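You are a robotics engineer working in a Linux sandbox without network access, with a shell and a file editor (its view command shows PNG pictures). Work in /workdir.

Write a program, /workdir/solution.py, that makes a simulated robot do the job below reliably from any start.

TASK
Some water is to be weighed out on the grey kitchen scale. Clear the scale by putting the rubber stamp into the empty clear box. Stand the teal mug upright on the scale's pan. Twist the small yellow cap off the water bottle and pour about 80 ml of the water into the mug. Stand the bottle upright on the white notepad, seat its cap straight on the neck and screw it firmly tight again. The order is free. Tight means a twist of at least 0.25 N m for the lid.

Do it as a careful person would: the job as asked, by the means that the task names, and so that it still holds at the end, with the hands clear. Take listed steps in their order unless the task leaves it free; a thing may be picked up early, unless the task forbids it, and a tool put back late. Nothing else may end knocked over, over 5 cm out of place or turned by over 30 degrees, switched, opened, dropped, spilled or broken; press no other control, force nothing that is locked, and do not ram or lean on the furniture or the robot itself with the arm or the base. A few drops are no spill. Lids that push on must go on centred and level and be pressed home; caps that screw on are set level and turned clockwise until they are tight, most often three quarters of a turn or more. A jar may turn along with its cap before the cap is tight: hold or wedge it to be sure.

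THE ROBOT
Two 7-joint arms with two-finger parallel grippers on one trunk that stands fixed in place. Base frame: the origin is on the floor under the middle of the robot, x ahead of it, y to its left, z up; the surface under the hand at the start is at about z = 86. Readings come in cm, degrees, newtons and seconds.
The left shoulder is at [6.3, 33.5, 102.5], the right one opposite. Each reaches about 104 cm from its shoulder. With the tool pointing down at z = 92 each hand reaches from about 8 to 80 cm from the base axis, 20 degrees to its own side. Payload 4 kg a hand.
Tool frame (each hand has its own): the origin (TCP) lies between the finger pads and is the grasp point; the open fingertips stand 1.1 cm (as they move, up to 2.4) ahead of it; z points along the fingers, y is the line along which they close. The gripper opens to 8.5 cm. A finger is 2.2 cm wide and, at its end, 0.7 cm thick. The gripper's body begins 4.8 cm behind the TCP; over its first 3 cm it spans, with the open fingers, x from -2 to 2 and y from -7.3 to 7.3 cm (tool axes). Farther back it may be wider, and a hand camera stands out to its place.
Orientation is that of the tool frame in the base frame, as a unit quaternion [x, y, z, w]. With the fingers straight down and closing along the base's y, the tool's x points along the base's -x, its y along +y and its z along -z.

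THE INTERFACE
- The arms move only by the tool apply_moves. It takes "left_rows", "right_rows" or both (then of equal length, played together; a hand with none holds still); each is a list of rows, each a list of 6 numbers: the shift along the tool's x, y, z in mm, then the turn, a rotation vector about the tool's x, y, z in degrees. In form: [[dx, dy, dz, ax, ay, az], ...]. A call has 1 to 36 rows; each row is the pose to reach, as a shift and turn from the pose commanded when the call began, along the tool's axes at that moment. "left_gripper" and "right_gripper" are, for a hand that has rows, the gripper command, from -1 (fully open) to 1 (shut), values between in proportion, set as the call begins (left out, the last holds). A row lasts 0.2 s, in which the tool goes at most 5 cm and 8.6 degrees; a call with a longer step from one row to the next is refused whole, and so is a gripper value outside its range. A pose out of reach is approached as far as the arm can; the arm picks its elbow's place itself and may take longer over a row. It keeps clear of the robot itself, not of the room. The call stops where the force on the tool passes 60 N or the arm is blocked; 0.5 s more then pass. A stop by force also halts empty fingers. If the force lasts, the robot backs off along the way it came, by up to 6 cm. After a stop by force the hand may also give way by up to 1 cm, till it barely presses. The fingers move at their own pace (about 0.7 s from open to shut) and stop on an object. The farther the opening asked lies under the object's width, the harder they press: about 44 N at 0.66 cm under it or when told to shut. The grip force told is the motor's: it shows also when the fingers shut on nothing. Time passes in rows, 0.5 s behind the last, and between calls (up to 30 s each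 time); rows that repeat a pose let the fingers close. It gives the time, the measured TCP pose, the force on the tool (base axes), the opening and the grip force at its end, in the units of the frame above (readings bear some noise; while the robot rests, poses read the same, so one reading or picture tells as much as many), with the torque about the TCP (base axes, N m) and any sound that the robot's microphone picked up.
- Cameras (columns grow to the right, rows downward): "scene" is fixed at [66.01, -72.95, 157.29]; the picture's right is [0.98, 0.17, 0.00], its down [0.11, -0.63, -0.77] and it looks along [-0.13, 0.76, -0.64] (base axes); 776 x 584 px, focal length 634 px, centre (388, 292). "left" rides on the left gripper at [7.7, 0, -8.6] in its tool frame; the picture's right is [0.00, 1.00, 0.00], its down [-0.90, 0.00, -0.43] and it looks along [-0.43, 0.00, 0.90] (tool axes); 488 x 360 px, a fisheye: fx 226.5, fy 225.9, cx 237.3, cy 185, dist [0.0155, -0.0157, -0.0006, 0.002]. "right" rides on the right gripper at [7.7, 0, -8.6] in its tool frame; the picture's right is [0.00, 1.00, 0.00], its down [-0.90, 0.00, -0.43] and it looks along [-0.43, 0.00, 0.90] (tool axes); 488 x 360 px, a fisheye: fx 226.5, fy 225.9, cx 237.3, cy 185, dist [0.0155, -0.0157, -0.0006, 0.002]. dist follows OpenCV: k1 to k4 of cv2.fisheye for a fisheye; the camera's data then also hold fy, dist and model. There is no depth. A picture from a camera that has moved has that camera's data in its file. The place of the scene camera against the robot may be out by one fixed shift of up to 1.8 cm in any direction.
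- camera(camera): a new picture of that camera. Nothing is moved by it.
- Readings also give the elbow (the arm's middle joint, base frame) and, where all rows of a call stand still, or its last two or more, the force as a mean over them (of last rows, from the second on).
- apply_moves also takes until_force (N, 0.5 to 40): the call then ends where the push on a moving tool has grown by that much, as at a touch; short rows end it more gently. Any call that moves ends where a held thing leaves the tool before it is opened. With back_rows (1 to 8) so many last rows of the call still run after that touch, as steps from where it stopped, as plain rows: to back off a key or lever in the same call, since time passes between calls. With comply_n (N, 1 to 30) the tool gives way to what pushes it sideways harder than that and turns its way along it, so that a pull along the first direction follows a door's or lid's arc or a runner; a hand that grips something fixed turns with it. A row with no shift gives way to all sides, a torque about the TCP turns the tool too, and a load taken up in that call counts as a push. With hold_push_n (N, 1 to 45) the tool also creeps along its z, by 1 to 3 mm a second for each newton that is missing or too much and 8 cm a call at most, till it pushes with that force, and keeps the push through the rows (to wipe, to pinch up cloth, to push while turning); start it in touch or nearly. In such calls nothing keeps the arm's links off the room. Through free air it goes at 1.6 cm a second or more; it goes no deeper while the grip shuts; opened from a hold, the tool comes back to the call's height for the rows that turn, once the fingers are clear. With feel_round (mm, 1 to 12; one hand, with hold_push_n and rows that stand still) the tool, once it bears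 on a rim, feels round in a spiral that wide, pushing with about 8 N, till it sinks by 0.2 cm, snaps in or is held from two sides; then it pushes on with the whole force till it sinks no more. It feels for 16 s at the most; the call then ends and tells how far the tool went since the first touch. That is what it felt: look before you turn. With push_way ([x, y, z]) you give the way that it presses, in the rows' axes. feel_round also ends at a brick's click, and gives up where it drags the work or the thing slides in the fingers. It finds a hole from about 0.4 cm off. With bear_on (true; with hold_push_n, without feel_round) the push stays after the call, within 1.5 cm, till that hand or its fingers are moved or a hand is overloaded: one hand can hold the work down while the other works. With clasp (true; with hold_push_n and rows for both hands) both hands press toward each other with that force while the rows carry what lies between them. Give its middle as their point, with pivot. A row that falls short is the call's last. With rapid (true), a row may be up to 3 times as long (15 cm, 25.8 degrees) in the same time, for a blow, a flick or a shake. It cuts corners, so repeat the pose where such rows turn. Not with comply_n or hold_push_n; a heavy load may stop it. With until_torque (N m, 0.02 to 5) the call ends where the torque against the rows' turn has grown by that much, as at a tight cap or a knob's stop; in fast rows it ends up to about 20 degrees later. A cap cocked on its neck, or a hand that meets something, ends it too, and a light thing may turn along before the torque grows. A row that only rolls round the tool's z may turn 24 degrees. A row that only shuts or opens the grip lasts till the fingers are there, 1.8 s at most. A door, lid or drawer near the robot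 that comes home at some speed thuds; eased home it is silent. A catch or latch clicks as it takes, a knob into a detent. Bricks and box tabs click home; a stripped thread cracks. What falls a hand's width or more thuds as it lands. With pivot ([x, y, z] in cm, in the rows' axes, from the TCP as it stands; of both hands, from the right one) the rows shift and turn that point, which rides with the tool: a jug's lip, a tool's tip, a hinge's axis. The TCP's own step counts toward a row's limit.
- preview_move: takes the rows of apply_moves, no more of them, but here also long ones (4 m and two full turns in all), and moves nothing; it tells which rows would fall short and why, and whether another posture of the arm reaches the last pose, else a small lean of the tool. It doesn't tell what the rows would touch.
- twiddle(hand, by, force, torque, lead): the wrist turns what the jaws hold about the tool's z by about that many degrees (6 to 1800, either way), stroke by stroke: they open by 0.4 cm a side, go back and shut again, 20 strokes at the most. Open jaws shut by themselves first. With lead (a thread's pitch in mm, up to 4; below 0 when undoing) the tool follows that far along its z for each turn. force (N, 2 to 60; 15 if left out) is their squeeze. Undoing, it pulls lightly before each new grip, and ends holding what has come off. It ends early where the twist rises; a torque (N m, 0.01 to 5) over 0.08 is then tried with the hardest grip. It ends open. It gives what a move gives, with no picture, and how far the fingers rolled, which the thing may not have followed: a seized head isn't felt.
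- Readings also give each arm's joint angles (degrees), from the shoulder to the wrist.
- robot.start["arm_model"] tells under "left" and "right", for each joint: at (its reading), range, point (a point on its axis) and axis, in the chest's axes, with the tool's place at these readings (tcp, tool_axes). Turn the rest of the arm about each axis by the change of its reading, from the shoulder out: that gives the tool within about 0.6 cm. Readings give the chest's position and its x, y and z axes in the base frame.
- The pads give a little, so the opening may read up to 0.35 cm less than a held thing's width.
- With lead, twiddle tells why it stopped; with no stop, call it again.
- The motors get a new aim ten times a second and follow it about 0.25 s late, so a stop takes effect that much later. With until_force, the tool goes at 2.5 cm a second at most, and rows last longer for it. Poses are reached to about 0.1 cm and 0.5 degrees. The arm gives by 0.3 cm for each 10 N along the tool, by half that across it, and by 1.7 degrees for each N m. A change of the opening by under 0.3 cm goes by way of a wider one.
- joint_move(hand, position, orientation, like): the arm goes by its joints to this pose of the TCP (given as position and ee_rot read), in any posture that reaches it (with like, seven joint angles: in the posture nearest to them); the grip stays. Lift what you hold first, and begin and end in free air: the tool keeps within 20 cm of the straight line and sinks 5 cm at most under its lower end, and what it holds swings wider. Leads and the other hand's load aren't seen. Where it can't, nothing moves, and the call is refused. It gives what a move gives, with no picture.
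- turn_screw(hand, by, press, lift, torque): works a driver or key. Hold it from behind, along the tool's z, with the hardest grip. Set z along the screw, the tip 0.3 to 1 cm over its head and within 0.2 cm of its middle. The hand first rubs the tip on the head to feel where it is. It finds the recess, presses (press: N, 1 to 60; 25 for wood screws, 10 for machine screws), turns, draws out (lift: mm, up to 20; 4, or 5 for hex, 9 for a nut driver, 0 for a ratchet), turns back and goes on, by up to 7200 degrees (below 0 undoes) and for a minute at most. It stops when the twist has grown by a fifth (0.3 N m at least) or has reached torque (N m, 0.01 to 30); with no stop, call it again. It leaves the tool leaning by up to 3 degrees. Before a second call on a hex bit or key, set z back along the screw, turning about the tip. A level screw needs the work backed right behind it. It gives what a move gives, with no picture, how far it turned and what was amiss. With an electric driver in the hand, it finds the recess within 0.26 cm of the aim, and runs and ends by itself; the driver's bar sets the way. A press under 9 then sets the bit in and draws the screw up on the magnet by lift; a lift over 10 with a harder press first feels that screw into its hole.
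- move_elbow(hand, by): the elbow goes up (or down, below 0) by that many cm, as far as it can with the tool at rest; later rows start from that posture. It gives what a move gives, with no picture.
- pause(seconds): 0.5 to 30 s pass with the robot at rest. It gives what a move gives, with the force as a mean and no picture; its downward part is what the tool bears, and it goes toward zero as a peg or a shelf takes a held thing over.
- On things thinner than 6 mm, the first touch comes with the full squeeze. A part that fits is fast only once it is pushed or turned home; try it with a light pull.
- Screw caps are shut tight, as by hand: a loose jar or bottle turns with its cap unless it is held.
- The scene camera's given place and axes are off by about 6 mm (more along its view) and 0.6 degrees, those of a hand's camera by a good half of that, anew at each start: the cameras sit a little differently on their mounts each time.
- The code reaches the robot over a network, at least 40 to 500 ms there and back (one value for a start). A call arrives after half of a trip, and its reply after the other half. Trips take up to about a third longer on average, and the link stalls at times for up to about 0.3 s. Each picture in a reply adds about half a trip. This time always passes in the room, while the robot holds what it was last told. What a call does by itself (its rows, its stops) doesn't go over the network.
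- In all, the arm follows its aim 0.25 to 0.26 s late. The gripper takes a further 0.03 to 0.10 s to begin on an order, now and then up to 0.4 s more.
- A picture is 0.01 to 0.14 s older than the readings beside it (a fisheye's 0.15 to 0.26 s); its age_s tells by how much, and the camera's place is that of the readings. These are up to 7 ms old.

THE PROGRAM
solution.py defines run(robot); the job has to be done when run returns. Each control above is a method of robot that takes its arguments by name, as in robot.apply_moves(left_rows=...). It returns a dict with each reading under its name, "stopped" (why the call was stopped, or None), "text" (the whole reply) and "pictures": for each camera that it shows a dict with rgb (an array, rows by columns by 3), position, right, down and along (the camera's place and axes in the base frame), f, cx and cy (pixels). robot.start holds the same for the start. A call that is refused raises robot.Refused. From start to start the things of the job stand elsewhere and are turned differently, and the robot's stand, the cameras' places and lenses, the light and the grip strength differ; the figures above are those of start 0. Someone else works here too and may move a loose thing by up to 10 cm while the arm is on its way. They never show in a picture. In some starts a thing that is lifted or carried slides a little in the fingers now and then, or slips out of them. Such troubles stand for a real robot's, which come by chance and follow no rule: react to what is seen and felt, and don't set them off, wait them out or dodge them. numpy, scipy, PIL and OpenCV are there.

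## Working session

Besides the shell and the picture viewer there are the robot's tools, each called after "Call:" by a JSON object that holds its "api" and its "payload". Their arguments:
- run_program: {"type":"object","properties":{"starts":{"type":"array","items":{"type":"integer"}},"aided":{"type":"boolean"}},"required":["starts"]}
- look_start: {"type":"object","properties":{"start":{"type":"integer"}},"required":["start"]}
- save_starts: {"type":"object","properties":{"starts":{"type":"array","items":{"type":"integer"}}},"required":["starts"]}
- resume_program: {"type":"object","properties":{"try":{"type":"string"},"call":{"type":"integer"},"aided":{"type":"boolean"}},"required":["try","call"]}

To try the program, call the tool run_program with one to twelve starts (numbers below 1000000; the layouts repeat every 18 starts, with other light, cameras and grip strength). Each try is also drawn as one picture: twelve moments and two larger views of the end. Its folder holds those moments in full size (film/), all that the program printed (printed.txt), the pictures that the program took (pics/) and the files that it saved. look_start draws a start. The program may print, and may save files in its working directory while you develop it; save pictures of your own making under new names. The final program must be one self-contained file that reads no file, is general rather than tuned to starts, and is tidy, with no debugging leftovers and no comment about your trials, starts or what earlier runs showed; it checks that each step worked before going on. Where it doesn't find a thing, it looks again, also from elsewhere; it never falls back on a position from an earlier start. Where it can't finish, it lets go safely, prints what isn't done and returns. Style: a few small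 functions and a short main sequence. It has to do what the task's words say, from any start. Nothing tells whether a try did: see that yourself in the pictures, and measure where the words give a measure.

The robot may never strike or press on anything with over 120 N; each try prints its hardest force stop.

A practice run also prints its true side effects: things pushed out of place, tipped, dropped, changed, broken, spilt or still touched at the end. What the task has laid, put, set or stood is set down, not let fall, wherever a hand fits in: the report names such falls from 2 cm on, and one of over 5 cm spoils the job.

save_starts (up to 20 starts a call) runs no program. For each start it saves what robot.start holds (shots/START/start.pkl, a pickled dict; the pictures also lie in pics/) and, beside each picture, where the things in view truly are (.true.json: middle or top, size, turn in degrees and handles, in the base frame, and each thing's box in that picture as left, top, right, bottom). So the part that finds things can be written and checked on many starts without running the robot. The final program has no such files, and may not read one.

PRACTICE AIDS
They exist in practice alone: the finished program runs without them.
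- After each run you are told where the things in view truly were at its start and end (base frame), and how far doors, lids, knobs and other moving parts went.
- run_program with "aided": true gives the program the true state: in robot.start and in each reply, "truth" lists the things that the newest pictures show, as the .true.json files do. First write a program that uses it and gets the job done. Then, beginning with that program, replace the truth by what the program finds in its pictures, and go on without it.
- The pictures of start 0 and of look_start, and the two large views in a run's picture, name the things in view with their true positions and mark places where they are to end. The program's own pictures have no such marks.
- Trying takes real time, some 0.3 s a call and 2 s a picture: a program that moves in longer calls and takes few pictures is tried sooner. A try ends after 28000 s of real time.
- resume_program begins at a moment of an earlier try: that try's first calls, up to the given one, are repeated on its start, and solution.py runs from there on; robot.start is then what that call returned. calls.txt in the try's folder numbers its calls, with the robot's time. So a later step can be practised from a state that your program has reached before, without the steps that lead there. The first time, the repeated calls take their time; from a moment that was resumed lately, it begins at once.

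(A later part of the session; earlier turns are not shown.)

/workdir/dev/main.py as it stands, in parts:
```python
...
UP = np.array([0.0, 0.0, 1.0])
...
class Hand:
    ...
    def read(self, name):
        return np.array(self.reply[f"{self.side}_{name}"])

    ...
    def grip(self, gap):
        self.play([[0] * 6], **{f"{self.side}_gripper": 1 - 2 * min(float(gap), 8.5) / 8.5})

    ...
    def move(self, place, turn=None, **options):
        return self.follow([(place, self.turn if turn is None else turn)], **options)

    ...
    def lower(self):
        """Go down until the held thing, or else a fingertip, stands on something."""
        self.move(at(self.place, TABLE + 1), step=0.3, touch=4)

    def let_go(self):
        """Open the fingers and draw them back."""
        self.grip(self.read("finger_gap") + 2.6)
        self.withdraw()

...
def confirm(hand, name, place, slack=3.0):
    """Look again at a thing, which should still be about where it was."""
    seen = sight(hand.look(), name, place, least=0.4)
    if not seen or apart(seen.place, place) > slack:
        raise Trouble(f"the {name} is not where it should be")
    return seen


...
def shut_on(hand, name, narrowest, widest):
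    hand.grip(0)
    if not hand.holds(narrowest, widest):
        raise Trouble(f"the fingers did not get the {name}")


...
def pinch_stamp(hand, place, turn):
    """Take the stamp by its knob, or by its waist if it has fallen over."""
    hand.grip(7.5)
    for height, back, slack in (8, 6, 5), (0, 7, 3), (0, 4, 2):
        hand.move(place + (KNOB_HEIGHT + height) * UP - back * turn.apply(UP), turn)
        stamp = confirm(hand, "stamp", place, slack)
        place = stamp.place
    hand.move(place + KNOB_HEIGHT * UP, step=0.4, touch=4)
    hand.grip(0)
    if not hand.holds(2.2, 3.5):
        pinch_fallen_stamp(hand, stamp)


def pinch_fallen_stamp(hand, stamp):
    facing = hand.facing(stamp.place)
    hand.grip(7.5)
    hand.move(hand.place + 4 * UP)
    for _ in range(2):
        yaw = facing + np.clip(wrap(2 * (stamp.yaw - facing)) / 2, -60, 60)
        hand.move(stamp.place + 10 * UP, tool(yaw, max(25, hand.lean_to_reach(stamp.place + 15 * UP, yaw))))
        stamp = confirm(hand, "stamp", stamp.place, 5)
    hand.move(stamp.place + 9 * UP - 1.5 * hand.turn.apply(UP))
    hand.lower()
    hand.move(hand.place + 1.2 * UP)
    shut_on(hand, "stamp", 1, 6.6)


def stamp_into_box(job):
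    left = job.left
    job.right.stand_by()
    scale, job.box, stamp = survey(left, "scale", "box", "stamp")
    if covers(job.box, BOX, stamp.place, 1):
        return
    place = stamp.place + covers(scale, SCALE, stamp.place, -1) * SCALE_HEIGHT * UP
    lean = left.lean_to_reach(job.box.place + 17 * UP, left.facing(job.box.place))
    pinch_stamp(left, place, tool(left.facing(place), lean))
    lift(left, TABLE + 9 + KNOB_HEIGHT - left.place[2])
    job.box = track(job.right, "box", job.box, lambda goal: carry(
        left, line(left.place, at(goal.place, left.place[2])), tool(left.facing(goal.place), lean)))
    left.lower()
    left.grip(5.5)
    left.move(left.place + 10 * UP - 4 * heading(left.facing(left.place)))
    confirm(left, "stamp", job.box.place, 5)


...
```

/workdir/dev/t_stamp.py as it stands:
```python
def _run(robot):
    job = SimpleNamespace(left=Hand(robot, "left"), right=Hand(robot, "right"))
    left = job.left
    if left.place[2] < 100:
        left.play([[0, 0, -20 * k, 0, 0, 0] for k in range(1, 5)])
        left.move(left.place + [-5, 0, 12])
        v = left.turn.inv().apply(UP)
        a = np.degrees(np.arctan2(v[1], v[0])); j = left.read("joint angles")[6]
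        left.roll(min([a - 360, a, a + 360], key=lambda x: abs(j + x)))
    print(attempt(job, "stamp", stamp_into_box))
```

View /workdir/pics/s.png

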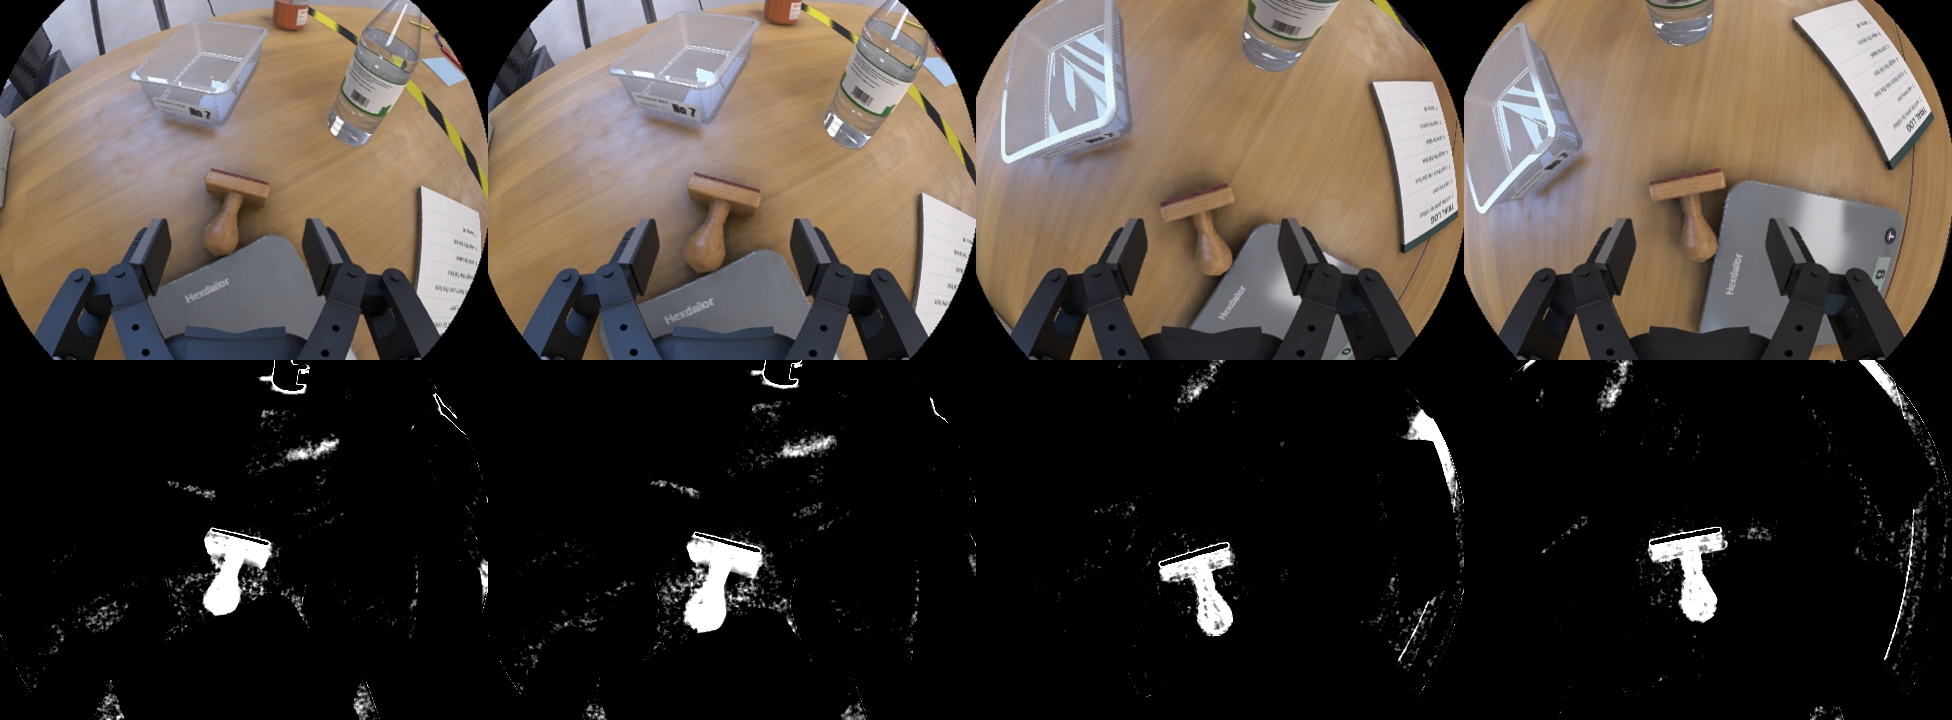

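```bash
cd /workdir && python3 - <<'E'
s=open('dev/main.py').read()
s=s.replace("    hand.move(hand.place + 1.2 * UP)\n    shut_on(hand, \"stamp\"","    hand.move(hand.place + 0.3 * UP)\n    shut_on(hand, \"stamp\"")
s=s.replace("for height, back, slack in (8, 6, 5), (0, 7, 3), (0, 4, 2):","for height, back in (8, 6), (0, 7), (0, 4):")
s=s.replace('stamp = confirm(hand, "stamp", place, slack)','stamp = confirm(hand, "stamp", place, back)')
open('dev/main.py','w').write(s)
E
cat dev/main.py dev/shim.py dev/t_stamp.py > solution.py
```

```text
(no output)
```

Call:
{"api": "resume_program", "payload": {"try": "020_start304", "call": 15}}

```text
start 304: the program ran to its end; ended at 120 s after 52 calls; force stops 0; side effects: none; picture: runs/033_start304/film.png
truly, at the start (base frame, cm): rubber stamp middle [59.6, 6.7, 91.7], turned 62.0 degrees; plastic box middle [88.5, -5.3, 89.3], turned -138.0 degrees; mug middle [38.4, 45.4, 90.7], turned -3.0 degrees; kitchen scale pan top [55.8, 6.0, 87.8], turned -90.0 degrees; water bottle middle [72.0, -18.3, 96.6], turned 77.0 degrees; notepad middle [47.3, -19.8, 86.4], turned 44.0 degrees; kitchen scale tare button middle [45.4, 0.5, 87.9], slid to -0.0 (shut 0.0, open 0.2); lid middle [72.0, -18.3, 107.0], turned 77.0 degrees; kitchen scale middle [54.0, 6.0, 86.9], turned -90.0 degrees
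truly, at the end (base frame, cm): rubber stamp middle [85.7, -4.3, 88.0], turned -118.0 degrees; plastic box middle [87.1, -5.9, 89.3], turned -137.0 degrees; mug middle [38.4, 45.4, 90.7], turned -3.0 degrees; kitchen scale pan top [55.8, 6.0, 87.8], turned -90.0 degrees; water bottle middle [72.0, -18.3, 96.6], turned 77.0 degrees; notepad middle [47.3, -19.8, 86.4], turned 44.0 degrees; lid middle [72.0, -18.3, 107.0], turned 77.0 degrees; kitchen scale middle [54.0, 6.0, 86.9], turned -90.0 degrees
truly, parts that move: kitchen scale tare button slides from 0 (shut) to 2 (open) mm: -0 at the start, -0 to -0 on the way, -0 at the end; print key slides from 0 (shut) to 2 (open) mm: -0 at the start, -0 to -0 on the way, -0 at the end; label printer switch turns from -10 (shut) to 10 (open) degrees: -10 at the start, -10 to -10 on the way, -10 at the end; spray trigger turns from 0 (shut) to 17 (open) degrees: -0 at the start, -0 to -0 on the way, -0 at the end
stamp: the stamp is not where it should be
True
```

Call:
{"api": "resume_program", "payload": {"try": "018_start320", "call": 80}}

```text
start 320: the program ran to its end; ended at 219 s after 66 calls; force stops 0; side effects: none; picture: runs/034_start320/film.png
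truly, at the start (base frame, cm): rubber stamp middle [49.2, -1.6, 91.7], turned -60.0 degrees; plastic box middle [71.3, -21.6, 89.3], turned 18.0 degrees; mug middle [71.7, 33.6, 90.7], turned -35.0 degrees; kitchen scale pan top [55.8, 1.0, 87.8], turned -90.0 degrees; water bottle middle [44.6, -37.3, 96.6], turned 178.0 degrees; notepad middle [38.5, -20.8, 86.4], turned -74.0 degrees; lid middle [44.6, -37.3, 107.0], turned 178.0 degrees; kitchen scale tare button middle [45.4, -4.5, 87.9], slid to -0.0 (shut 0.0, open 0.2); kitchen scale middle [54.0, 1.0, 86.9], turned -90.0 degrees
truly, at the end (base frame, cm): rubber stamp middle [71.5, -19.9, 88.0], turned -105.0 degrees; plastic box middle [71.3, -22.1, 89.3], turned 19.0 degrees; mug middle [71.7, 33.6, 90.7], turned -35.0 degrees; kitchen scale pan top [55.8, 1.0, 87.8], turned -90.0 degrees; water bottle middle [44.6, -37.3, 96.6], turned 178.0 degrees; notepad middle [38.5, -20.8, 86.4], turned -74.0 degrees; lid middle [44.6, -37.3, 107.0], turned 178.0 degrees; kitchen scale middle [54.0, 1.0, 86.9], turned -90.0 degrees; spray trigger middle [102.0, -31.2, 106.0], turned to -0.0 degrees (shut 0.0, open 17.0); spray head middle [102.0, -33.7, 98.8], turned -90.0 degrees; spray bottle middle [102.0, -35.0, 95.9], turned -90.0 degrees
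truly, parts that move: kitchen scale tare button slides from 0 (shut) to 2 (open) mm: -0 at the start, -0 to -0 on the way, -0 at the end; spray trigger turns from 0 (shut) to 17 (open) degrees: -0 at the start, -0 to -0 on the way, -0 at the end
stamp: the fingers did not get the stamp
True
```

Call:
{"api": "resume_program", "payload": {"try": "019_start303", "call": 23}}

```text
start 303: the program ran to its end; ended at 138 s after 62 calls; force stops 0; side effects: none; picture: runs/035_start303/film.png
truly, at the start (base frame, cm): rubber stamp middle [58.1, -0.1, 91.7], turned 149.0 degrees; plastic box middle [89.3, -6.7, 89.3], turned 156.0 degrees; mug middle [73.1, 21.8, 90.7], turned 85.0 degrees; kitchen scale pan top [60.8, 1.0, 87.8], turned -90.0 degrees; water bottle middle [76.0, -34.7, 96.6], turned 176.0 degrees; notepad middle [59.2, -27.8, 86.4], turned -176.0 degrees; kitchen scale tare button middle [50.4, -4.5, 87.9], slid to -0.0 (shut 0.0, open 0.2); kitchen scale middle [59.0, 1.0, 86.9], turned -90.0 degrees
truly, at the end (base frame, cm): rubber stamp middle [90.9, -7.1, 88.0], turned -117.0 degrees; plastic box middle [89.7, -7.0, 89.3], turned 156.0 degrees; mug middle [73.1, 21.8, 90.7], turned 85.0 degrees; kitchen scale pan top [60.8, 1.0, 87.8], turned -90.0 degrees; water bottle middle [76.0, -34.7, 96.6], turned 176.0 degrees; notepad middle [59.2, -27.8, 86.4], turned -176.0 degrees; kitchen scale middle [59.0, 1.0, 86.9], turned -90.0 degrees; lid middle [76.0, -34.7, 107.0], turned 176.0 degrees; spray trigger middle [107.0, -31.2, 106.0], turned to -0.0 degrees (shut 0.0, open 17.0); spray head middle [107.0, -33.7, 98.8], turned -90.0 degrees; spray bottle middle [107.0, -35.0, 95.9], turned -90.0 degrees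; kitchen scale tare button middle [50.4, -4.5, 87.9], slid to -0.0 (shut 0.0, open 0.2); print key middle [93.2, 32.2, 94.6], slid to -0.0 (shut 0.0, open 0.2); label printer middle [97.5, 35.0, 90.2], turned -90.0 degrees; label printer switch middle [93.2, 37.8, 95.0], turned to -10.0 degrees (shut -10.0, open 10.0); label printer lid middle [103.3, 35.0, 95.2], turned to -0.0 degrees (shut 0.0, open 105.0)
truly, parts that move: kitchen scale tare button slides from 0 (shut) to 2 (open) mm: -0 at the start, -0 to -0 on the way, -0 at the end; print key slides from 0 (shut) to 2 (open) mm: -0 at the start, -0 to -0 on the way, -0 at the end; label printer switch turns from -10 (shut) to 10 (open) degrees: -10 at the start, -10 to -10 on the way, -10 at the end; label printer lid turns from 0 (shut) to 105 (open) degrees: -0 at the start, -0 to -0 on the way, -0 at the end; spray trigger turns from 0 (shut) to 17 (open) degrees: -0 at the start, -0 to -0 on the way, -0 at the end
stamp: the fingers did not get the stamp
True
```

```bash
cd /workdir && python3 - <<'E'
s=open('dev/main.py').read()
s=s.replace('''    def let_go(self):
        """Open the fingers and draw them back."""
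        self.grip(self.read("finger_gap") + 2.6)
''','''    def loosen(self):
        self.grip(self.read("finger_gap") + 2.5)

    def let_go(self):
        self.loosen()
''')
s=s.replace('''    left.lower()
    left.grip(5.5)
    left.move(left.place + 10''','''    left.lower()
    left.loosen()
    left.move(left.place + 10''')
open('dev/main.py','w').write(s)
E
cp dev/main.py dev/main_036.py; cat dev/main.py dev/shim.py > solution.py; python3 -c "import ast;ast.parse(open('/workdir/solution.py').read())"
```

```text
(no output)
```

Call:
{"api": "run_program", "payload": {"starts": [323,324,325,326,327,328,329,330,331,332,333,334]}}

```text
start 323: the program ran to its end; ended at 383 s after 238 calls; force stops 0; side effects: none; picture: runs/036_start323/film.png
truly, at the start (base frame, cm): rubber stamp middle [63.4, 10.4, 91.7], turned 147.0 degrees; plastic box middle [90.2, -2.2, 89.3], turned -59.0 degrees; mug middle [53.0, 47.4, 90.7], turned -41.0 degrees; kitchen scale pan top [60.8, 6.0, 87.8], turned -90.0 degrees; water bottle middle [73.6, -12.7, 96.6], turned -100.0 degrees; notepad middle [51.3, -29.4, 86.4], turned 1.0 degrees; kitchen scale tare button middle [50.4, 0.5, 87.9], slid to -0.0 (shut 0.0, open 0.2); kitchen scale middle [59.0, 6.0, 86.9], turned -90.0 degrees; lid middle [73.6, -12.7, 107.0], turned -100.0 degrees
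truly, at the end (base frame, cm): rubber stamp middle [90.8, -2.3, 90.3], turned 147.0 degrees; plastic box middle [90.2, -2.2, 89.3], turned -59.0 degrees; mug middle [61.4, 4.5, 92.5], turned -80.0 degrees; kitchen scale pan top [60.8, 6.0, 87.8], turned -90.0 degrees; water bottle middle [51.2, -30.3, 97.4], turned -75.0 degrees; notepad middle [51.3, -29.4, 86.4], turned 1.0 degrees; lid middle [51.2, -30.3, 107.8], turned 95.0 degrees
truly, parts that move: kitchen scale tare button slides from 0 (shut) to 2 (open) mm: -0 at the start, -0 to -0 on the way, -0 at the end; print key slides from 0 (shut) to 2 (open) mm: -0 at the start, -0 to -0 on the way, -0 at the end; label printer switch turns from -10 (shut) to 10 (open) degrees: -10 at the start, -10 to -10 on the way, -10 at the end; spray trigger turns from 0 (shut) to 17 (open) degrees: -0 at the start, -0 to -0 on the way, -0 at the end; label printer lid turns from 0 (shut) to 105 (open) degrees: -0 at the start, -0 to -0 on the way, -0 at the end; stapler arm turns from 0 (shut) to 9 (open) degrees: -0 at the start, -0 to -0 on the way, -0 at the end
fetch the bottle: the load slipped in the right hand
poured 81 g
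cap turned by 248 degrees: the twist at the wrist rose to the torque asked for
Done.

start 324: the program ran to its end; ended at 363 s after 238 calls; force stops 0; side effects: none; picture: runs/036_start324/film.png
truly, at the start (base frame, cm): rubber stamp middle [65.9, 12.1, 91.7], turned -2.0 degrees; plastic box middle [88.3, -7.0, 89.3], turned -8.0 degrees; mug middle [62.3, 42.5, 90.7], turned 31.0 degrees; kitchen scale pan top [60.8, 11.0, 87.8], turned -90.0 degrees; water bottle middle [80.9, -31.7, 96.6], turned -53.0 degrees; notepad middle [46.2, -20.8, 86.4], turned -42.0 degrees; kitchen scale tare button middle [50.4, 5.5, 87.9], slid to -0.0 (shut 0.0, open 0.2); kitchen scale middle [59.0, 11.0, 86.9], turned -90.0 degrees
truly, at the end (base frame, cm): rubber stamp middle [89.2, -6.5, 90.3], turned -8.0 degrees; plastic box middle [88.3, -7.0, 89.3], turned -8.0 degrees; mug middle [63.3, 10.7, 92.5], turned -5.0 degrees; kitchen scale pan top [60.8, 11.0, 87.8], turned -90.0 degrees; water bottle middle [46.0, -20.9, 97.4], turned -15.0 degrees; notepad middle [46.2, -20.8, 86.4], turned -42.0 degrees; lid middle [46.0, -20.9, 107.8], turned 167.0 degrees
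truly, parts that move: kitchen scale tare button slides from 0 (shut) to 2 (open) mm: -0 at the start, -0 to -0 on the way, -0 at the end; print key slides from 0 (shut) to 2 (open) mm: -0 at the start, -0 to -0 on the way, -0 at the end; label printer switch turns from -10 (shut) to 10 (open) degrees: -10 at the start, -10 to -10 on the way, -10 at the end; spray trigger turns from 0 (shut) to 17 (open) degrees: -0 at the start, -0 to -0 on the way, -0 at the end; label printer lid turns from 0 (shut) to 105 (open) degrees: -0 at the start, -0 to -0 on the way, -0 at the end; top drawer cabinet drawer slides from 0 (shut) to 395 (open) mm: 0 at the start, 0 to 0 on the way, 0 at the end
poured 83 g
cap turned by 274 degrees: the twist at the wrist rose to the torque asked for
Done.

start 325: the program ran to its end; ended at 357 s after 240 calls; force stops 0; side effects: none; picture: runs/036_start325/film.png
truly, at the start (base frame, cm): rubber stamp middle [62.3, 2.9, 91.7], turned -13.0 degrees; plastic box middle [75.1, -14.7, 89.3], turned -101.0 degrees; mug middle [50.0, 22.9, 90.7], turned 63.0 degrees; kitchen scale pan top [60.8, 6.0, 87.8], turned -90.0 degrees; water bottle middle [39.6, -34.1, 96.6], turned 167.0 degrees; notepad middle [50.1, -15.9, 86.4], turned 170.0 degrees; lid middle [39.6, -34.1, 107.0], turned 167.0 degrees; kitchen scale tare button middle [50.4, 0.5, 87.9], slid to -0.0 (shut 0.0, open 0.2); ink pad middle [64.0, 64.0, 86.6], turned -94.0 degrees
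truly, at the end (base frame, cm): rubber stamp middle [75.8, -15.0, 90.3], turned -19.0 degrees; plastic box middle [75.1, -14.7, 89.3], turned -101.0 degrees; mug middle [63.3, 6.5, 92.5], turned 30.0 degrees; kitchen scale pan top [60.8, 6.0, 87.8], turned -90.0 degrees; water bottle middle [50.1, -14.5, 97.4], turned 166.0 degrees; notepad middle [50.1, -15.9, 86.4], turned 170.0 degrees; lid middle [50.1, -14.5, 107.8], turned -12.0 degrees
truly, parts that move: kitchen scale tare button slides from 0 (shut) to 2 (open) mm: -0 at the start, -0 to -0 on the way, -0 at the end; spray trigger turns from 0 (shut) to 17 (open) degrees: -0 at the start, -0 to -0 on the way, -0 at the end; print key slides from 0 (shut) to 2 (open) mm: -0 at the start, -0 to -0 on the way, -0 at the end; top drawer cabinet drawer slides from 0 (shut) to 395 (open) mm: 0 at the start, 0 to 0 on the way, 0 at the end
stand the mug on the scale: the mug is not where it should be
poured 78 g
cap turned by 274 degrees: the twist at the wrist rose to the torque asked for
Done.

start 326: the program ran to its end; ended at 370 s after 233 calls; force stops 0; side effects: none; picture: runs/036_start326/film.png
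truly, at the start (base frame, cm): rubber stamp middle [64.9, 1.3, 91.7], turned -158.0 degrees; plastic box middle [93.5, -2.7, 89.3], turned -128.0 degrees; mug middle [44.5, 42.7, 90.7], turned 83.0 degrees; kitchen scale pan top [60.8, 6.0, 87.8], turned -90.0 degrees; water bottle middle [48.6, -34.1, 96.6], turned 157.0 degrees; notepad middle [68.2, -19.5, 86.4], turned -138.0 degrees; lid middle [48.6, -34.1, 107.0], turned 157.0 degrees; kitchen scale tare button middle [50.4, 0.5, 87.9], slid to -0.0 (shut 0.0, open 0.2); kitchen scale middle [59.0, 6.0, 86.9], turned -90.0 degrees
truly, at the end (base frame, cm): rubber stamp middle [93.0, -2.3, 90.3], turned -152.0 degrees; plastic box middle [93.5, -2.7, 89.3], turned -128.0 degrees; mug middle [61.5, 7.4, 92.5], turned 48.0 degrees; kitchen scale pan top [60.8, 6.0, 87.8], turned -90.0 degrees; water bottle middle [68.7, -19.6, 97.4], turned 145.0 degrees; notepad middle [68.2, -19.5, 86.4], turned -138.0 degrees; lid middle [68.7, -19.6, 107.8], turned -38.0 degrees
truly, parts that move: kitchen scale tare button slides from 0 (shut) to 2 (open) mm: -0 at the start, -0 to -0 on the way, -0 at the end; spray trigger turns from 0 (shut) to 17 (open) degrees: -0 at the start, -0 to -0 on the way, -0 at the end; label printer lid turns from 0 (shut) to 105 (open) degrees: -0 at the start, -0 to -0 on the way, -0 at the end; top drawer cabinet drawer slides from 0 (shut) to 395 (open) mm: 0 at the start, 0 to 0 on the way, 0 at the end
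poured 82 g
cap turned by 249 degrees: the twist at the wrist rose to the torque asked for
Done.

start 327: the program ran to its end; ended at 356 s after 233 calls; force stops 0; side effects: none; picture: runs/036_start327/film.png
truly, at the start (base frame, cm): rubber stamp middle [67.8, 3.4, 91.7], turned 122.0 degrees; plastic box middle [94.4, 0.9, 89.3], turned -70.0 degrees; mug middle [48.7, 45.4, 90.7], turned -116.0 degrees; kitchen scale pan top [60.8, 6.0, 87.8], turned -90.0 degrees; water bottle middle [54.5, -38.8, 96.6], turned -128.0 degrees; notepad middle [67.8, -17.6, 86.4], turned 85.0 degrees; lid middle [54.5, -38.8, 107.0], turned -128.0 degrees; kitchen scale tare button middle [50.4, 0.5, 87.9], slid to -0.0 (shut 0.0, open 0.2); kitchen scale middle [59.0, 6.0, 86.9], turned -90.0 degrees
truly, at the end (base frame, cm): rubber stamp middle [93.8, 1.0, 90.3], turned 127.0 degrees; plastic box middle [94.4, 0.9, 89.3], turned -70.0 degrees; mug middle [60.0, 7.2, 92.5], turned 135.0 degrees; kitchen scale pan top [60.8, 6.0, 87.8], turned -90.0 degrees; water bottle middle [68.4, -17.9, 97.4], turned -130.0 degrees; notepad middle [67.8, -17.6, 86.4], turned 85.0 degrees; lid middle [68.4, -17.9, 107.8], turned 50.0 degrees
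truly, parts that move: kitchen scale tare button slides from 0 (shut) to 2 (open) mm: -0 at the start, -0 to -0 on the way, -0 at the end; top drawer cabinet drawer slides from 0 (shut) to 395 (open) mm: 0 at the start, 0 to 0 on the way, 0 at the end; print key slides from 0 (shut) to 2 (open) mm: -0 at the start, -0 to -0 on the way, -0 at the end; spray trigger turns from 0 (shut) to 17 (open) degrees: -0 at the start, -0 to -0 on the way, -0 at the end; label printer switch turns from -10 (shut) to 10 (open) degrees: -10 at the start, -10 to -10 on the way, -10 at the end; label printer lid turns from 0 (shut) to 105 (open) degrees: -0 at the start, -0 to -0 on the way, -0 at the end; stapler arm turns from 0 (shut) to 9 (open) degrees: -0 at the start, -0 to -0 on the way, -0 at the end
poured 81 g
cap turned by 274 degrees: the twist at the wrist rose to the torque asked for
Done.

start 328: the program ran to its end; ended at 378 s after 236 calls; force stops 0; side effects: none; picture: runs/036_start328/film.png
truly, at the start (base frame, cm): rubber stamp middle [54.5, 3.7, 91.7], turned 135.0 degrees; plastic box middle [86.7, -6.5, 89.3], turned -137.0 degrees; mug middle [54.9, 16.4, 90.7], turned -161.0 degrees; kitchen scale pan top [60.8, 1.0, 87.8], turned -90.0 degrees; water bottle middle [77.1, -32.4, 96.6], turned -175.0 degrees; notepad middle [45.3, -36.6, 86.4], turned 144.0 degrees; kitchen scale tare button middle [50.4, -4.5, 87.9], slid to -0.0 (shut 0.0, open 0.2); kitchen scale middle [59.0, 1.0, 86.9], turned -90.0 degrees
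truly, at the end (base frame, cm): rubber stamp middle [86.7, -6.6, 90.3], turned 141.0 degrees; plastic box middle [86.7, -6.5, 89.3], turned -137.0 degrees; mug middle [59.8, 2.2, 92.5], turned 140.0 degrees; kitchen scale pan top [60.8, 1.0, 87.8], turned -90.0 degrees; water bottle middle [45.4, -36.0, 97.4], turned -135.0 degrees; notepad middle [45.3, -36.6, 86.4], turned 144.0 degrees; lid middle [45.4, -36.0, 107.8], turned 38.0 degrees
truly, parts that move: kitchen scale tare button slides from 0 (shut) to 2 (open) mm: -0 at the start, -0 to -0 on the way, -0 at the end; print key slides from 0 (shut) to 2 (open) mm: -0 at the start, -0 to -0 on the way, -0 at the end; spray trigger turns from 0 (shut) to 17 (open) degrees: -0 at the start, -0 to -0 on the way, -0 at the end; label printer switch turns from -10 (shut) to 10 (open) degrees: -10 at the start, -10 to -10 on the way, -10 at the end; label printer lid turns from 0 (shut) to 105 (open) degrees: -0 at the start, -0 to -0 on the way, -0 at the end; top drawer cabinet drawer slides from 0 (shut) to 395 (open) mm: 0 at the start, 0 to 0 on the way, 0 at the end
poured 81 g
cap turned by 264 degrees: the twist at the wrist rose to the torque asked for
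Done.

start 329: the program ran to its end; ended at 404 s after 231 calls; force stops 0; side effects: none; picture: runs/036_start329/film.png
truly, at the start (base frame, cm): rubber stamp middle [62.1, 11.5, 91.7], turned 128.0 degrees; plastic box middle [87.3, -2.3, 89.3], turned -94.0 degrees; mug middle [45.8, 30.9, 90.7], turned 4.0 degrees; kitchen scale pan top [55.8, 6.0, 87.8], turned -90.0 degrees; water bottle middle [45.3, -29.6, 96.6], turned -127.0 degrees; notepad middle [52.9, -14.4, 86.4], turned -89.0 degrees; lid middle [45.3, -29.6, 107.0], turned -127.0 degrees; kitchen scale tare button middle [45.4, 0.5, 87.9], slid to -0.0 (shut 0.0, open 0.2); kitchen scale middle [54.0, 6.0, 86.9], turned -90.0 degrees
truly, at the end (base frame, cm): rubber stamp middle [87.7, -1.8, 90.3], turned 127.0 degrees; plastic box middle [87.3, -2.3, 89.3], turned -94.0 degrees; mug middle [57.7, 6.1, 92.5], turned -19.0 degrees; kitchen scale pan top [55.8, 6.0, 87.8], turned -90.0 degrees; water bottle middle [52.4, -14.6, 97.4], turned -134.0 degrees; notepad middle [52.9, -14.4, 86.4], turned -89.0 degrees; lid middle [52.4, -14.6, 107.8], turned 46.0 degrees
truly, parts that move: kitchen scale tare button slides from 0 (shut) to 2 (open) mm: -0 at the start, -0 to -0 on the way, -0 at the end; print key slides from 0 (shut) to 2 (open) mm: -0 at the start, -0 to -0 on the way, -0 at the end; label printer switch turns from -10 (shut) to 10 (open) degrees: -10 at the start, -10 to -10 on the way, -10 at the end; label printer lid turns from 0 (shut) to 105 (open) degrees: -0 at the start, -0 to -0 on the way, -0 at the end; spray trigger turns from 0 (shut) to 17 (open) degrees: -0 at the start, -0 to -0 on the way, -0 at the end; top drawer cabinet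 drawer slides from 0 (shut) to 395 (open) mm: 0 at the start, 0 to 0 on the way, 0 at the end
poured 81 g
cap turned by 273 degrees: the twist at the wrist rose to the torque asked for
Done.

start 330: the program ran to its end; ended at 440 s after 244 calls; force stops 0; side effects: none; picture: runs/036_start330/film.png
truly, at the start (base frame, cm): rubber stamp middle [66.4, 9.1, 91.7], turned -4.0 degrees; plastic box middle [86.5, -15.8, 89.3], turned -138.0 degrees; mug middle [78.4, 26.7, 90.7], turned -55.0 degrees; kitchen scale pan top [65.8, 6.0, 87.8], turned -90.0 degrees; water bottle middle [49.6, -35.5, 96.6], turned -131.0 degrees; notepad middle [47.2, -12.7, 86.4], turned -90.0 degrees; lid middle [49.6, -35.5, 107.0], turned -131.0 degrees; kitchen scale tare button middle [55.4, 0.5, 87.9], slid to -0.0 (shut 0.0, open 0.2)
truly, at the end (base frame, cm): rubber stamp middle [86.4, -15.5, 90.3], turned -15.0 degrees; plastic box middle [86.5, -15.8, 89.3], turned -138.0 degrees; mug middle [67.0, 4.4, 92.5], turned -67.0 degrees; kitchen scale pan top [65.8, 6.0, 87.8], turned -90.0 degrees; water bottle middle [46.7, -12.5, 97.4], turned -135.0 degrees; notepad middle [47.2, -12.7, 86.4], turned -90.0 degrees; lid middle [46.7, -12.5, 107.8], turned 45.0 degrees
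truly, parts that move: kitchen scale tare button slides from 0 (shut) to 2 (open) mm: -0 at the start, -0 to -0 on the way, -0 at the end; print key slides from 0 (shut) to 2 (open) mm: -0 at the start, -0 to -0 on the way, -0 at the end; spray trigger turns from 0 (shut) to 17 (open) degrees: -0 at the start, -0 to -0 on the way, -0 at the end; label printer switch turns from -10 (shut) to 10 (open) degrees: -10 at the start, -10 to -10 on the way, -10 at the end; label printer lid turns from 0 (shut) to 105 (open) degrees: -0 at the start, -0 to -0 on the way, -0 at the end
stand the mug on the scale: the mug is not where it should be
poured 84 g
cap turned by 264 degrees: the twist at the wrist rose to the torque asked for
Done.

start 331: the program ran to its end; ended at 351 s after 228 calls; force stops 0; side effects: none; picture: runs/036_start331/film.png
truly, at the start (base frame, cm): rubber stamp middle [66.3, -1.8, 91.7], turned -17.0 degrees; plastic box middle [78.6, -7.6, 89.3], turned -1.0 degrees; mug middle [68.8, 17.3, 90.7], turned -88.0 degrees; kitchen scale pan top [60.8, 1.0, 87.8], turned -90.0 degrees; water bottle middle [53.0, -40.5, 96.6], turned 119.0 degrees; notepad middle [46.2, -21.5, 86.4], turned -56.0 degrees; lid middle [53.0, -40.5, 107.0], turned 119.0 degrees; kitchen scale tare button middle [50.4, -4.5, 87.9], slid to -0.0 (shut 0.0, open 0.2); kitchen scale middle [59.0, 1.0, 86.9], turned -90.0 degrees
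truly, at the end (base frame, cm): rubber stamp middle [78.1, -7.1, 90.3], turned -19.0 degrees; plastic box middle [78.6, -7.6, 89.3], turned -1.0 degrees; mug middle [62.2, -0.2, 92.5], turned -69.0 degrees; kitchen scale pan top [60.8, 1.0, 87.8], turned -90.0 degrees; water bottle middle [46.1, -21.9, 97.4], turned 136.0 degrees; notepad middle [46.2, -21.5, 86.4], turned -56.0 degrees; lid middle [46.1, -21.9, 107.8], turned -45.0 degrees; kitchen scale tare button middle [50.4, -4.5, 87.9], slid to -0.0 (shut 0.0, open 0.2)
truly, parts that move: kitchen scale tare button slides from 0 (shut) to 2 (open) mm: -0 at the start, -0 to -0 on the way, -0 at the end; print key slides from 0 (shut) to 2 (open) mm: -0 at the start, -0 to -0 on the way, -0 at the end; spray trigger turns from 0 (shut) to 17 (open) degrees: -0 at the start, -0 to -0 on the way, -0 at the end; label printer switch turns from -10 (shut) to 10 (open) degrees: -10 at the start, -10 to -10 on the way, -10 at the end; label printer lid turns from 0 (shut) to 105 (open) degrees: -0 at the start, -0 to -0 on the way, -0 at the end; top drawer cabinet drawer slides from 0 (shut) to 395 (open) mm: 0 at the start, 0 to 0 on the way, 0 at the end
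poured 79 g
cap turned by 263 degrees: the twist at the wrist rose to the torque asked for
Done.

start 332: the program ran to its end; ended at 438 s after 237 calls; force stops 0; side effects: none; picture: runs/036_start332/film.png
truly, at the start (base frame, cm): rubber stamp middle [48.6, 6.9, 91.7], turned 2.0 degrees; plastic box middle [77.7, -8.5, 89.3], turned -19.0 degrees; mug middle [53.6, 34.6, 90.7], turned -34.0 degrees; kitchen scale pan top [55.8, 1.0, 87.8], turned -90.0 degrees; water bottle middle [68.3, -29.0, 96.6], turned 7.0 degrees; notepad middle [43.8, -18.2, 86.4], turned 84.0 degrees; kitchen scale tare button middle [45.4, -4.5, 87.9], slid to -0.0 (shut 0.0, open 0.2); kitchen scale middle [54.0, 1.0, 86.9], turned -90.0 degrees; lid middle [68.3, -29.0, 107.0], turned 7.0 degrees
truly, at the end (base frame, cm): rubber stamp middle [78.2, -9.2, 90.3], turned 3.0 degrees; plastic box middle [77.7, -8.5, 89.3], turned -19.0 degrees; mug middle [57.0, -1.5, 92.5], turned -81.0 degrees; kitchen scale pan top [55.8, 1.0, 87.8], turned -90.0 degrees; water bottle middle [45.1, -17.2, 97.4], turned 46.0 degrees; notepad middle [43.8, -18.2, 86.4], turned 84.0 degrees; lid middle [45.1, -17.2, 107.8], turned -140.0 degrees; kitchen scale tare button middle [45.4, -4.5, 87.9], slid to -0.0 (shut 0.0, open 0.2)
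truly, parts that move: kitchen scale tare button slides from 0 (shut) to 2 (open) mm: -0 at the start, -0 to -0 on the way, -0 at the end; print key slides from 0 (shut) to 2 (open) mm: -0 at the start, -0 to -0 on the way, -0 at the end; spray trigger turns from 0 (shut) to 17 (open) degrees: -0 at the start, -0 to -0 on the way, -0 at the end; label printer switch turns from -10 (shut) to 10 (open) degrees: -10 at the start, -10 to -10 on the way, -10 at the end; stapler arm turns from 0 (shut) to 9 (open) degrees: -0 at the start, -0 to -0 on the way, -0 at the end; top drawer cabinet drawer slides from 0 (shut) to 395 (open) mm: 0 at the start, 0 to 0 on the way, 0 at the end
poured 82 g
cap turned by 248 degrees: the twist at the wrist rose to the torque asked for
stand the bottle on the notepad: the load slipped in the right hand
Done.

start 333: the program ran to its end; ended at 374 s after 234 calls; force stops 0; side effects: none; picture: runs/036_start333/film.png
truly, at the start (base frame, cm): rubber stamp middle [55.9, 3.8, 91.7], turned -29.0 degrees; plastic box middle [87.1, -7.6, 89.3], turned -173.0 degrees; mug middle [54.9, 33.2, 90.7], turned -108.0 degrees; kitchen scale pan top [60.8, 6.0, 87.8], turned -90.0 degrees; water bottle middle [72.0, -15.8, 96.6], turned 83.0 degrees; notepad middle [42.3, -17.5, 86.4], turned 36.0 degrees; kitchen scale tare button middle [50.4, 0.5, 87.9], slid to -0.0 (shut 0.0, open 0.2); lid middle [72.0, -15.8, 107.0], turned 83.0 degrees; kitchen scale middle [59.0, 6.0, 86.9], turned -90.0 degrees
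truly, at the end (base frame, cm): rubber stamp middle [87.1, -7.5, 90.3], turned -23.0 degrees; plastic box middle [87.1, -7.6, 89.3], turned -173.0 degrees; mug middle [60.8, 4.7, 92.5], turned -90.0 degrees; kitchen scale pan top [60.8, 6.0, 87.8], turned -90.0 degrees; water bottle middle [42.6, -17.1, 97.4], turned 106.0 degrees; notepad middle [42.3, -17.5, 86.4], turned 36.0 degrees; lid middle [42.6, -17.1, 107.8], turned -73.0 degrees
truly, parts that move: kitchen scale tare button slides from 0 (shut) to 2 (open) mm: -0 at the start, -0 to -0 on the way, -0 at the end; spray trigger turns from 0 (shut) to 17 (open) degrees: -0 at the start, -0 to -0 on the way, -0 at the end; print key slides from 0 (shut) to 2 (open) mm: -0 at the start, -0 to -0 on the way, -0 at the end; label printer switch turns from -10 (shut) to 10 (open) degrees: -10 at the start, -10 to -10 on the way, -10 at the end
poured 78 g
cap turned by 273 degrees: the twist at the wrist rose to the torque asked for
Done.

start 334: the program ran to its end; ended at 408 s after 245 calls; force stops 0; side effects: none; picture: runs/036_start334/film.png
truly, at the start (base frame, cm): rubber stamp middle [59.3, 10.0, 91.7], turned -5.0 degrees; plastic box middle [91.3, -0.7, 89.3], turned -156.0 degrees; mug middle [67.1, 30.4, 90.7], turned -12.0 degrees; kitchen scale pan top [65.8, 6.0, 87.8], turned -90.0 degrees; water bottle middle [85.0, -23.5, 96.6], turned 95.0 degrees; notepad middle [45.9, -34.0, 86.4], turned -12.0 degrees; kitchen scale tare button middle [55.4, 0.5, 87.9], slid to -0.0 (shut 0.0, open 0.2); kitchen scale middle [64.0, 6.0, 86.9], turned -90.0 degrees
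truly, at the end (base frame, cm): rubber stamp middle [91.5, -0.8, 90.3], turned -4.0 degrees; plastic box middle [91.3, -0.7, 89.3], turned -156.0 degrees; mug middle [67.8, 4.5, 92.5], turned -34.0 degrees; kitchen scale pan top [65.8, 6.0, 87.8], turned -90.0 degrees; water bottle middle [45.7, -34.4, 97.4], turned 135.0 degrees; notepad middle [45.9, -34.0, 86.4], turned -12.0 degrees; lid middle [45.7, -34.4, 107.8], turned -43.0 degrees
truly, parts that move: kitchen scale tare button slides from 0 (shut) to 2 (open) mm: -0 at the start, -0 to -0 on the way, -0 at the end; print key slides from 0 (shut) to 2 (open) mm: -0 at the start, -0 to -0 on the way, -0 at the end; label printer switch turns from -10 (shut) to 10 (open) degrees: -10 at the start, -10 to -10 on the way, -10 at the end; spray trigger turns from 0 (shut) to 17 (open) degrees: -0 at the start, -0 to -0 on the way, -0 at the end; label printer lid turns from 0 (shut) to 105 (open) degrees: -0 at the start, -0 to -0 on the way, -0 at the end
fetch the bottle: the load slipped in the right hand
poured 81 g
cap turned by 264 degrees: the twist at the wrist rose to the torque asked for
Done.
```

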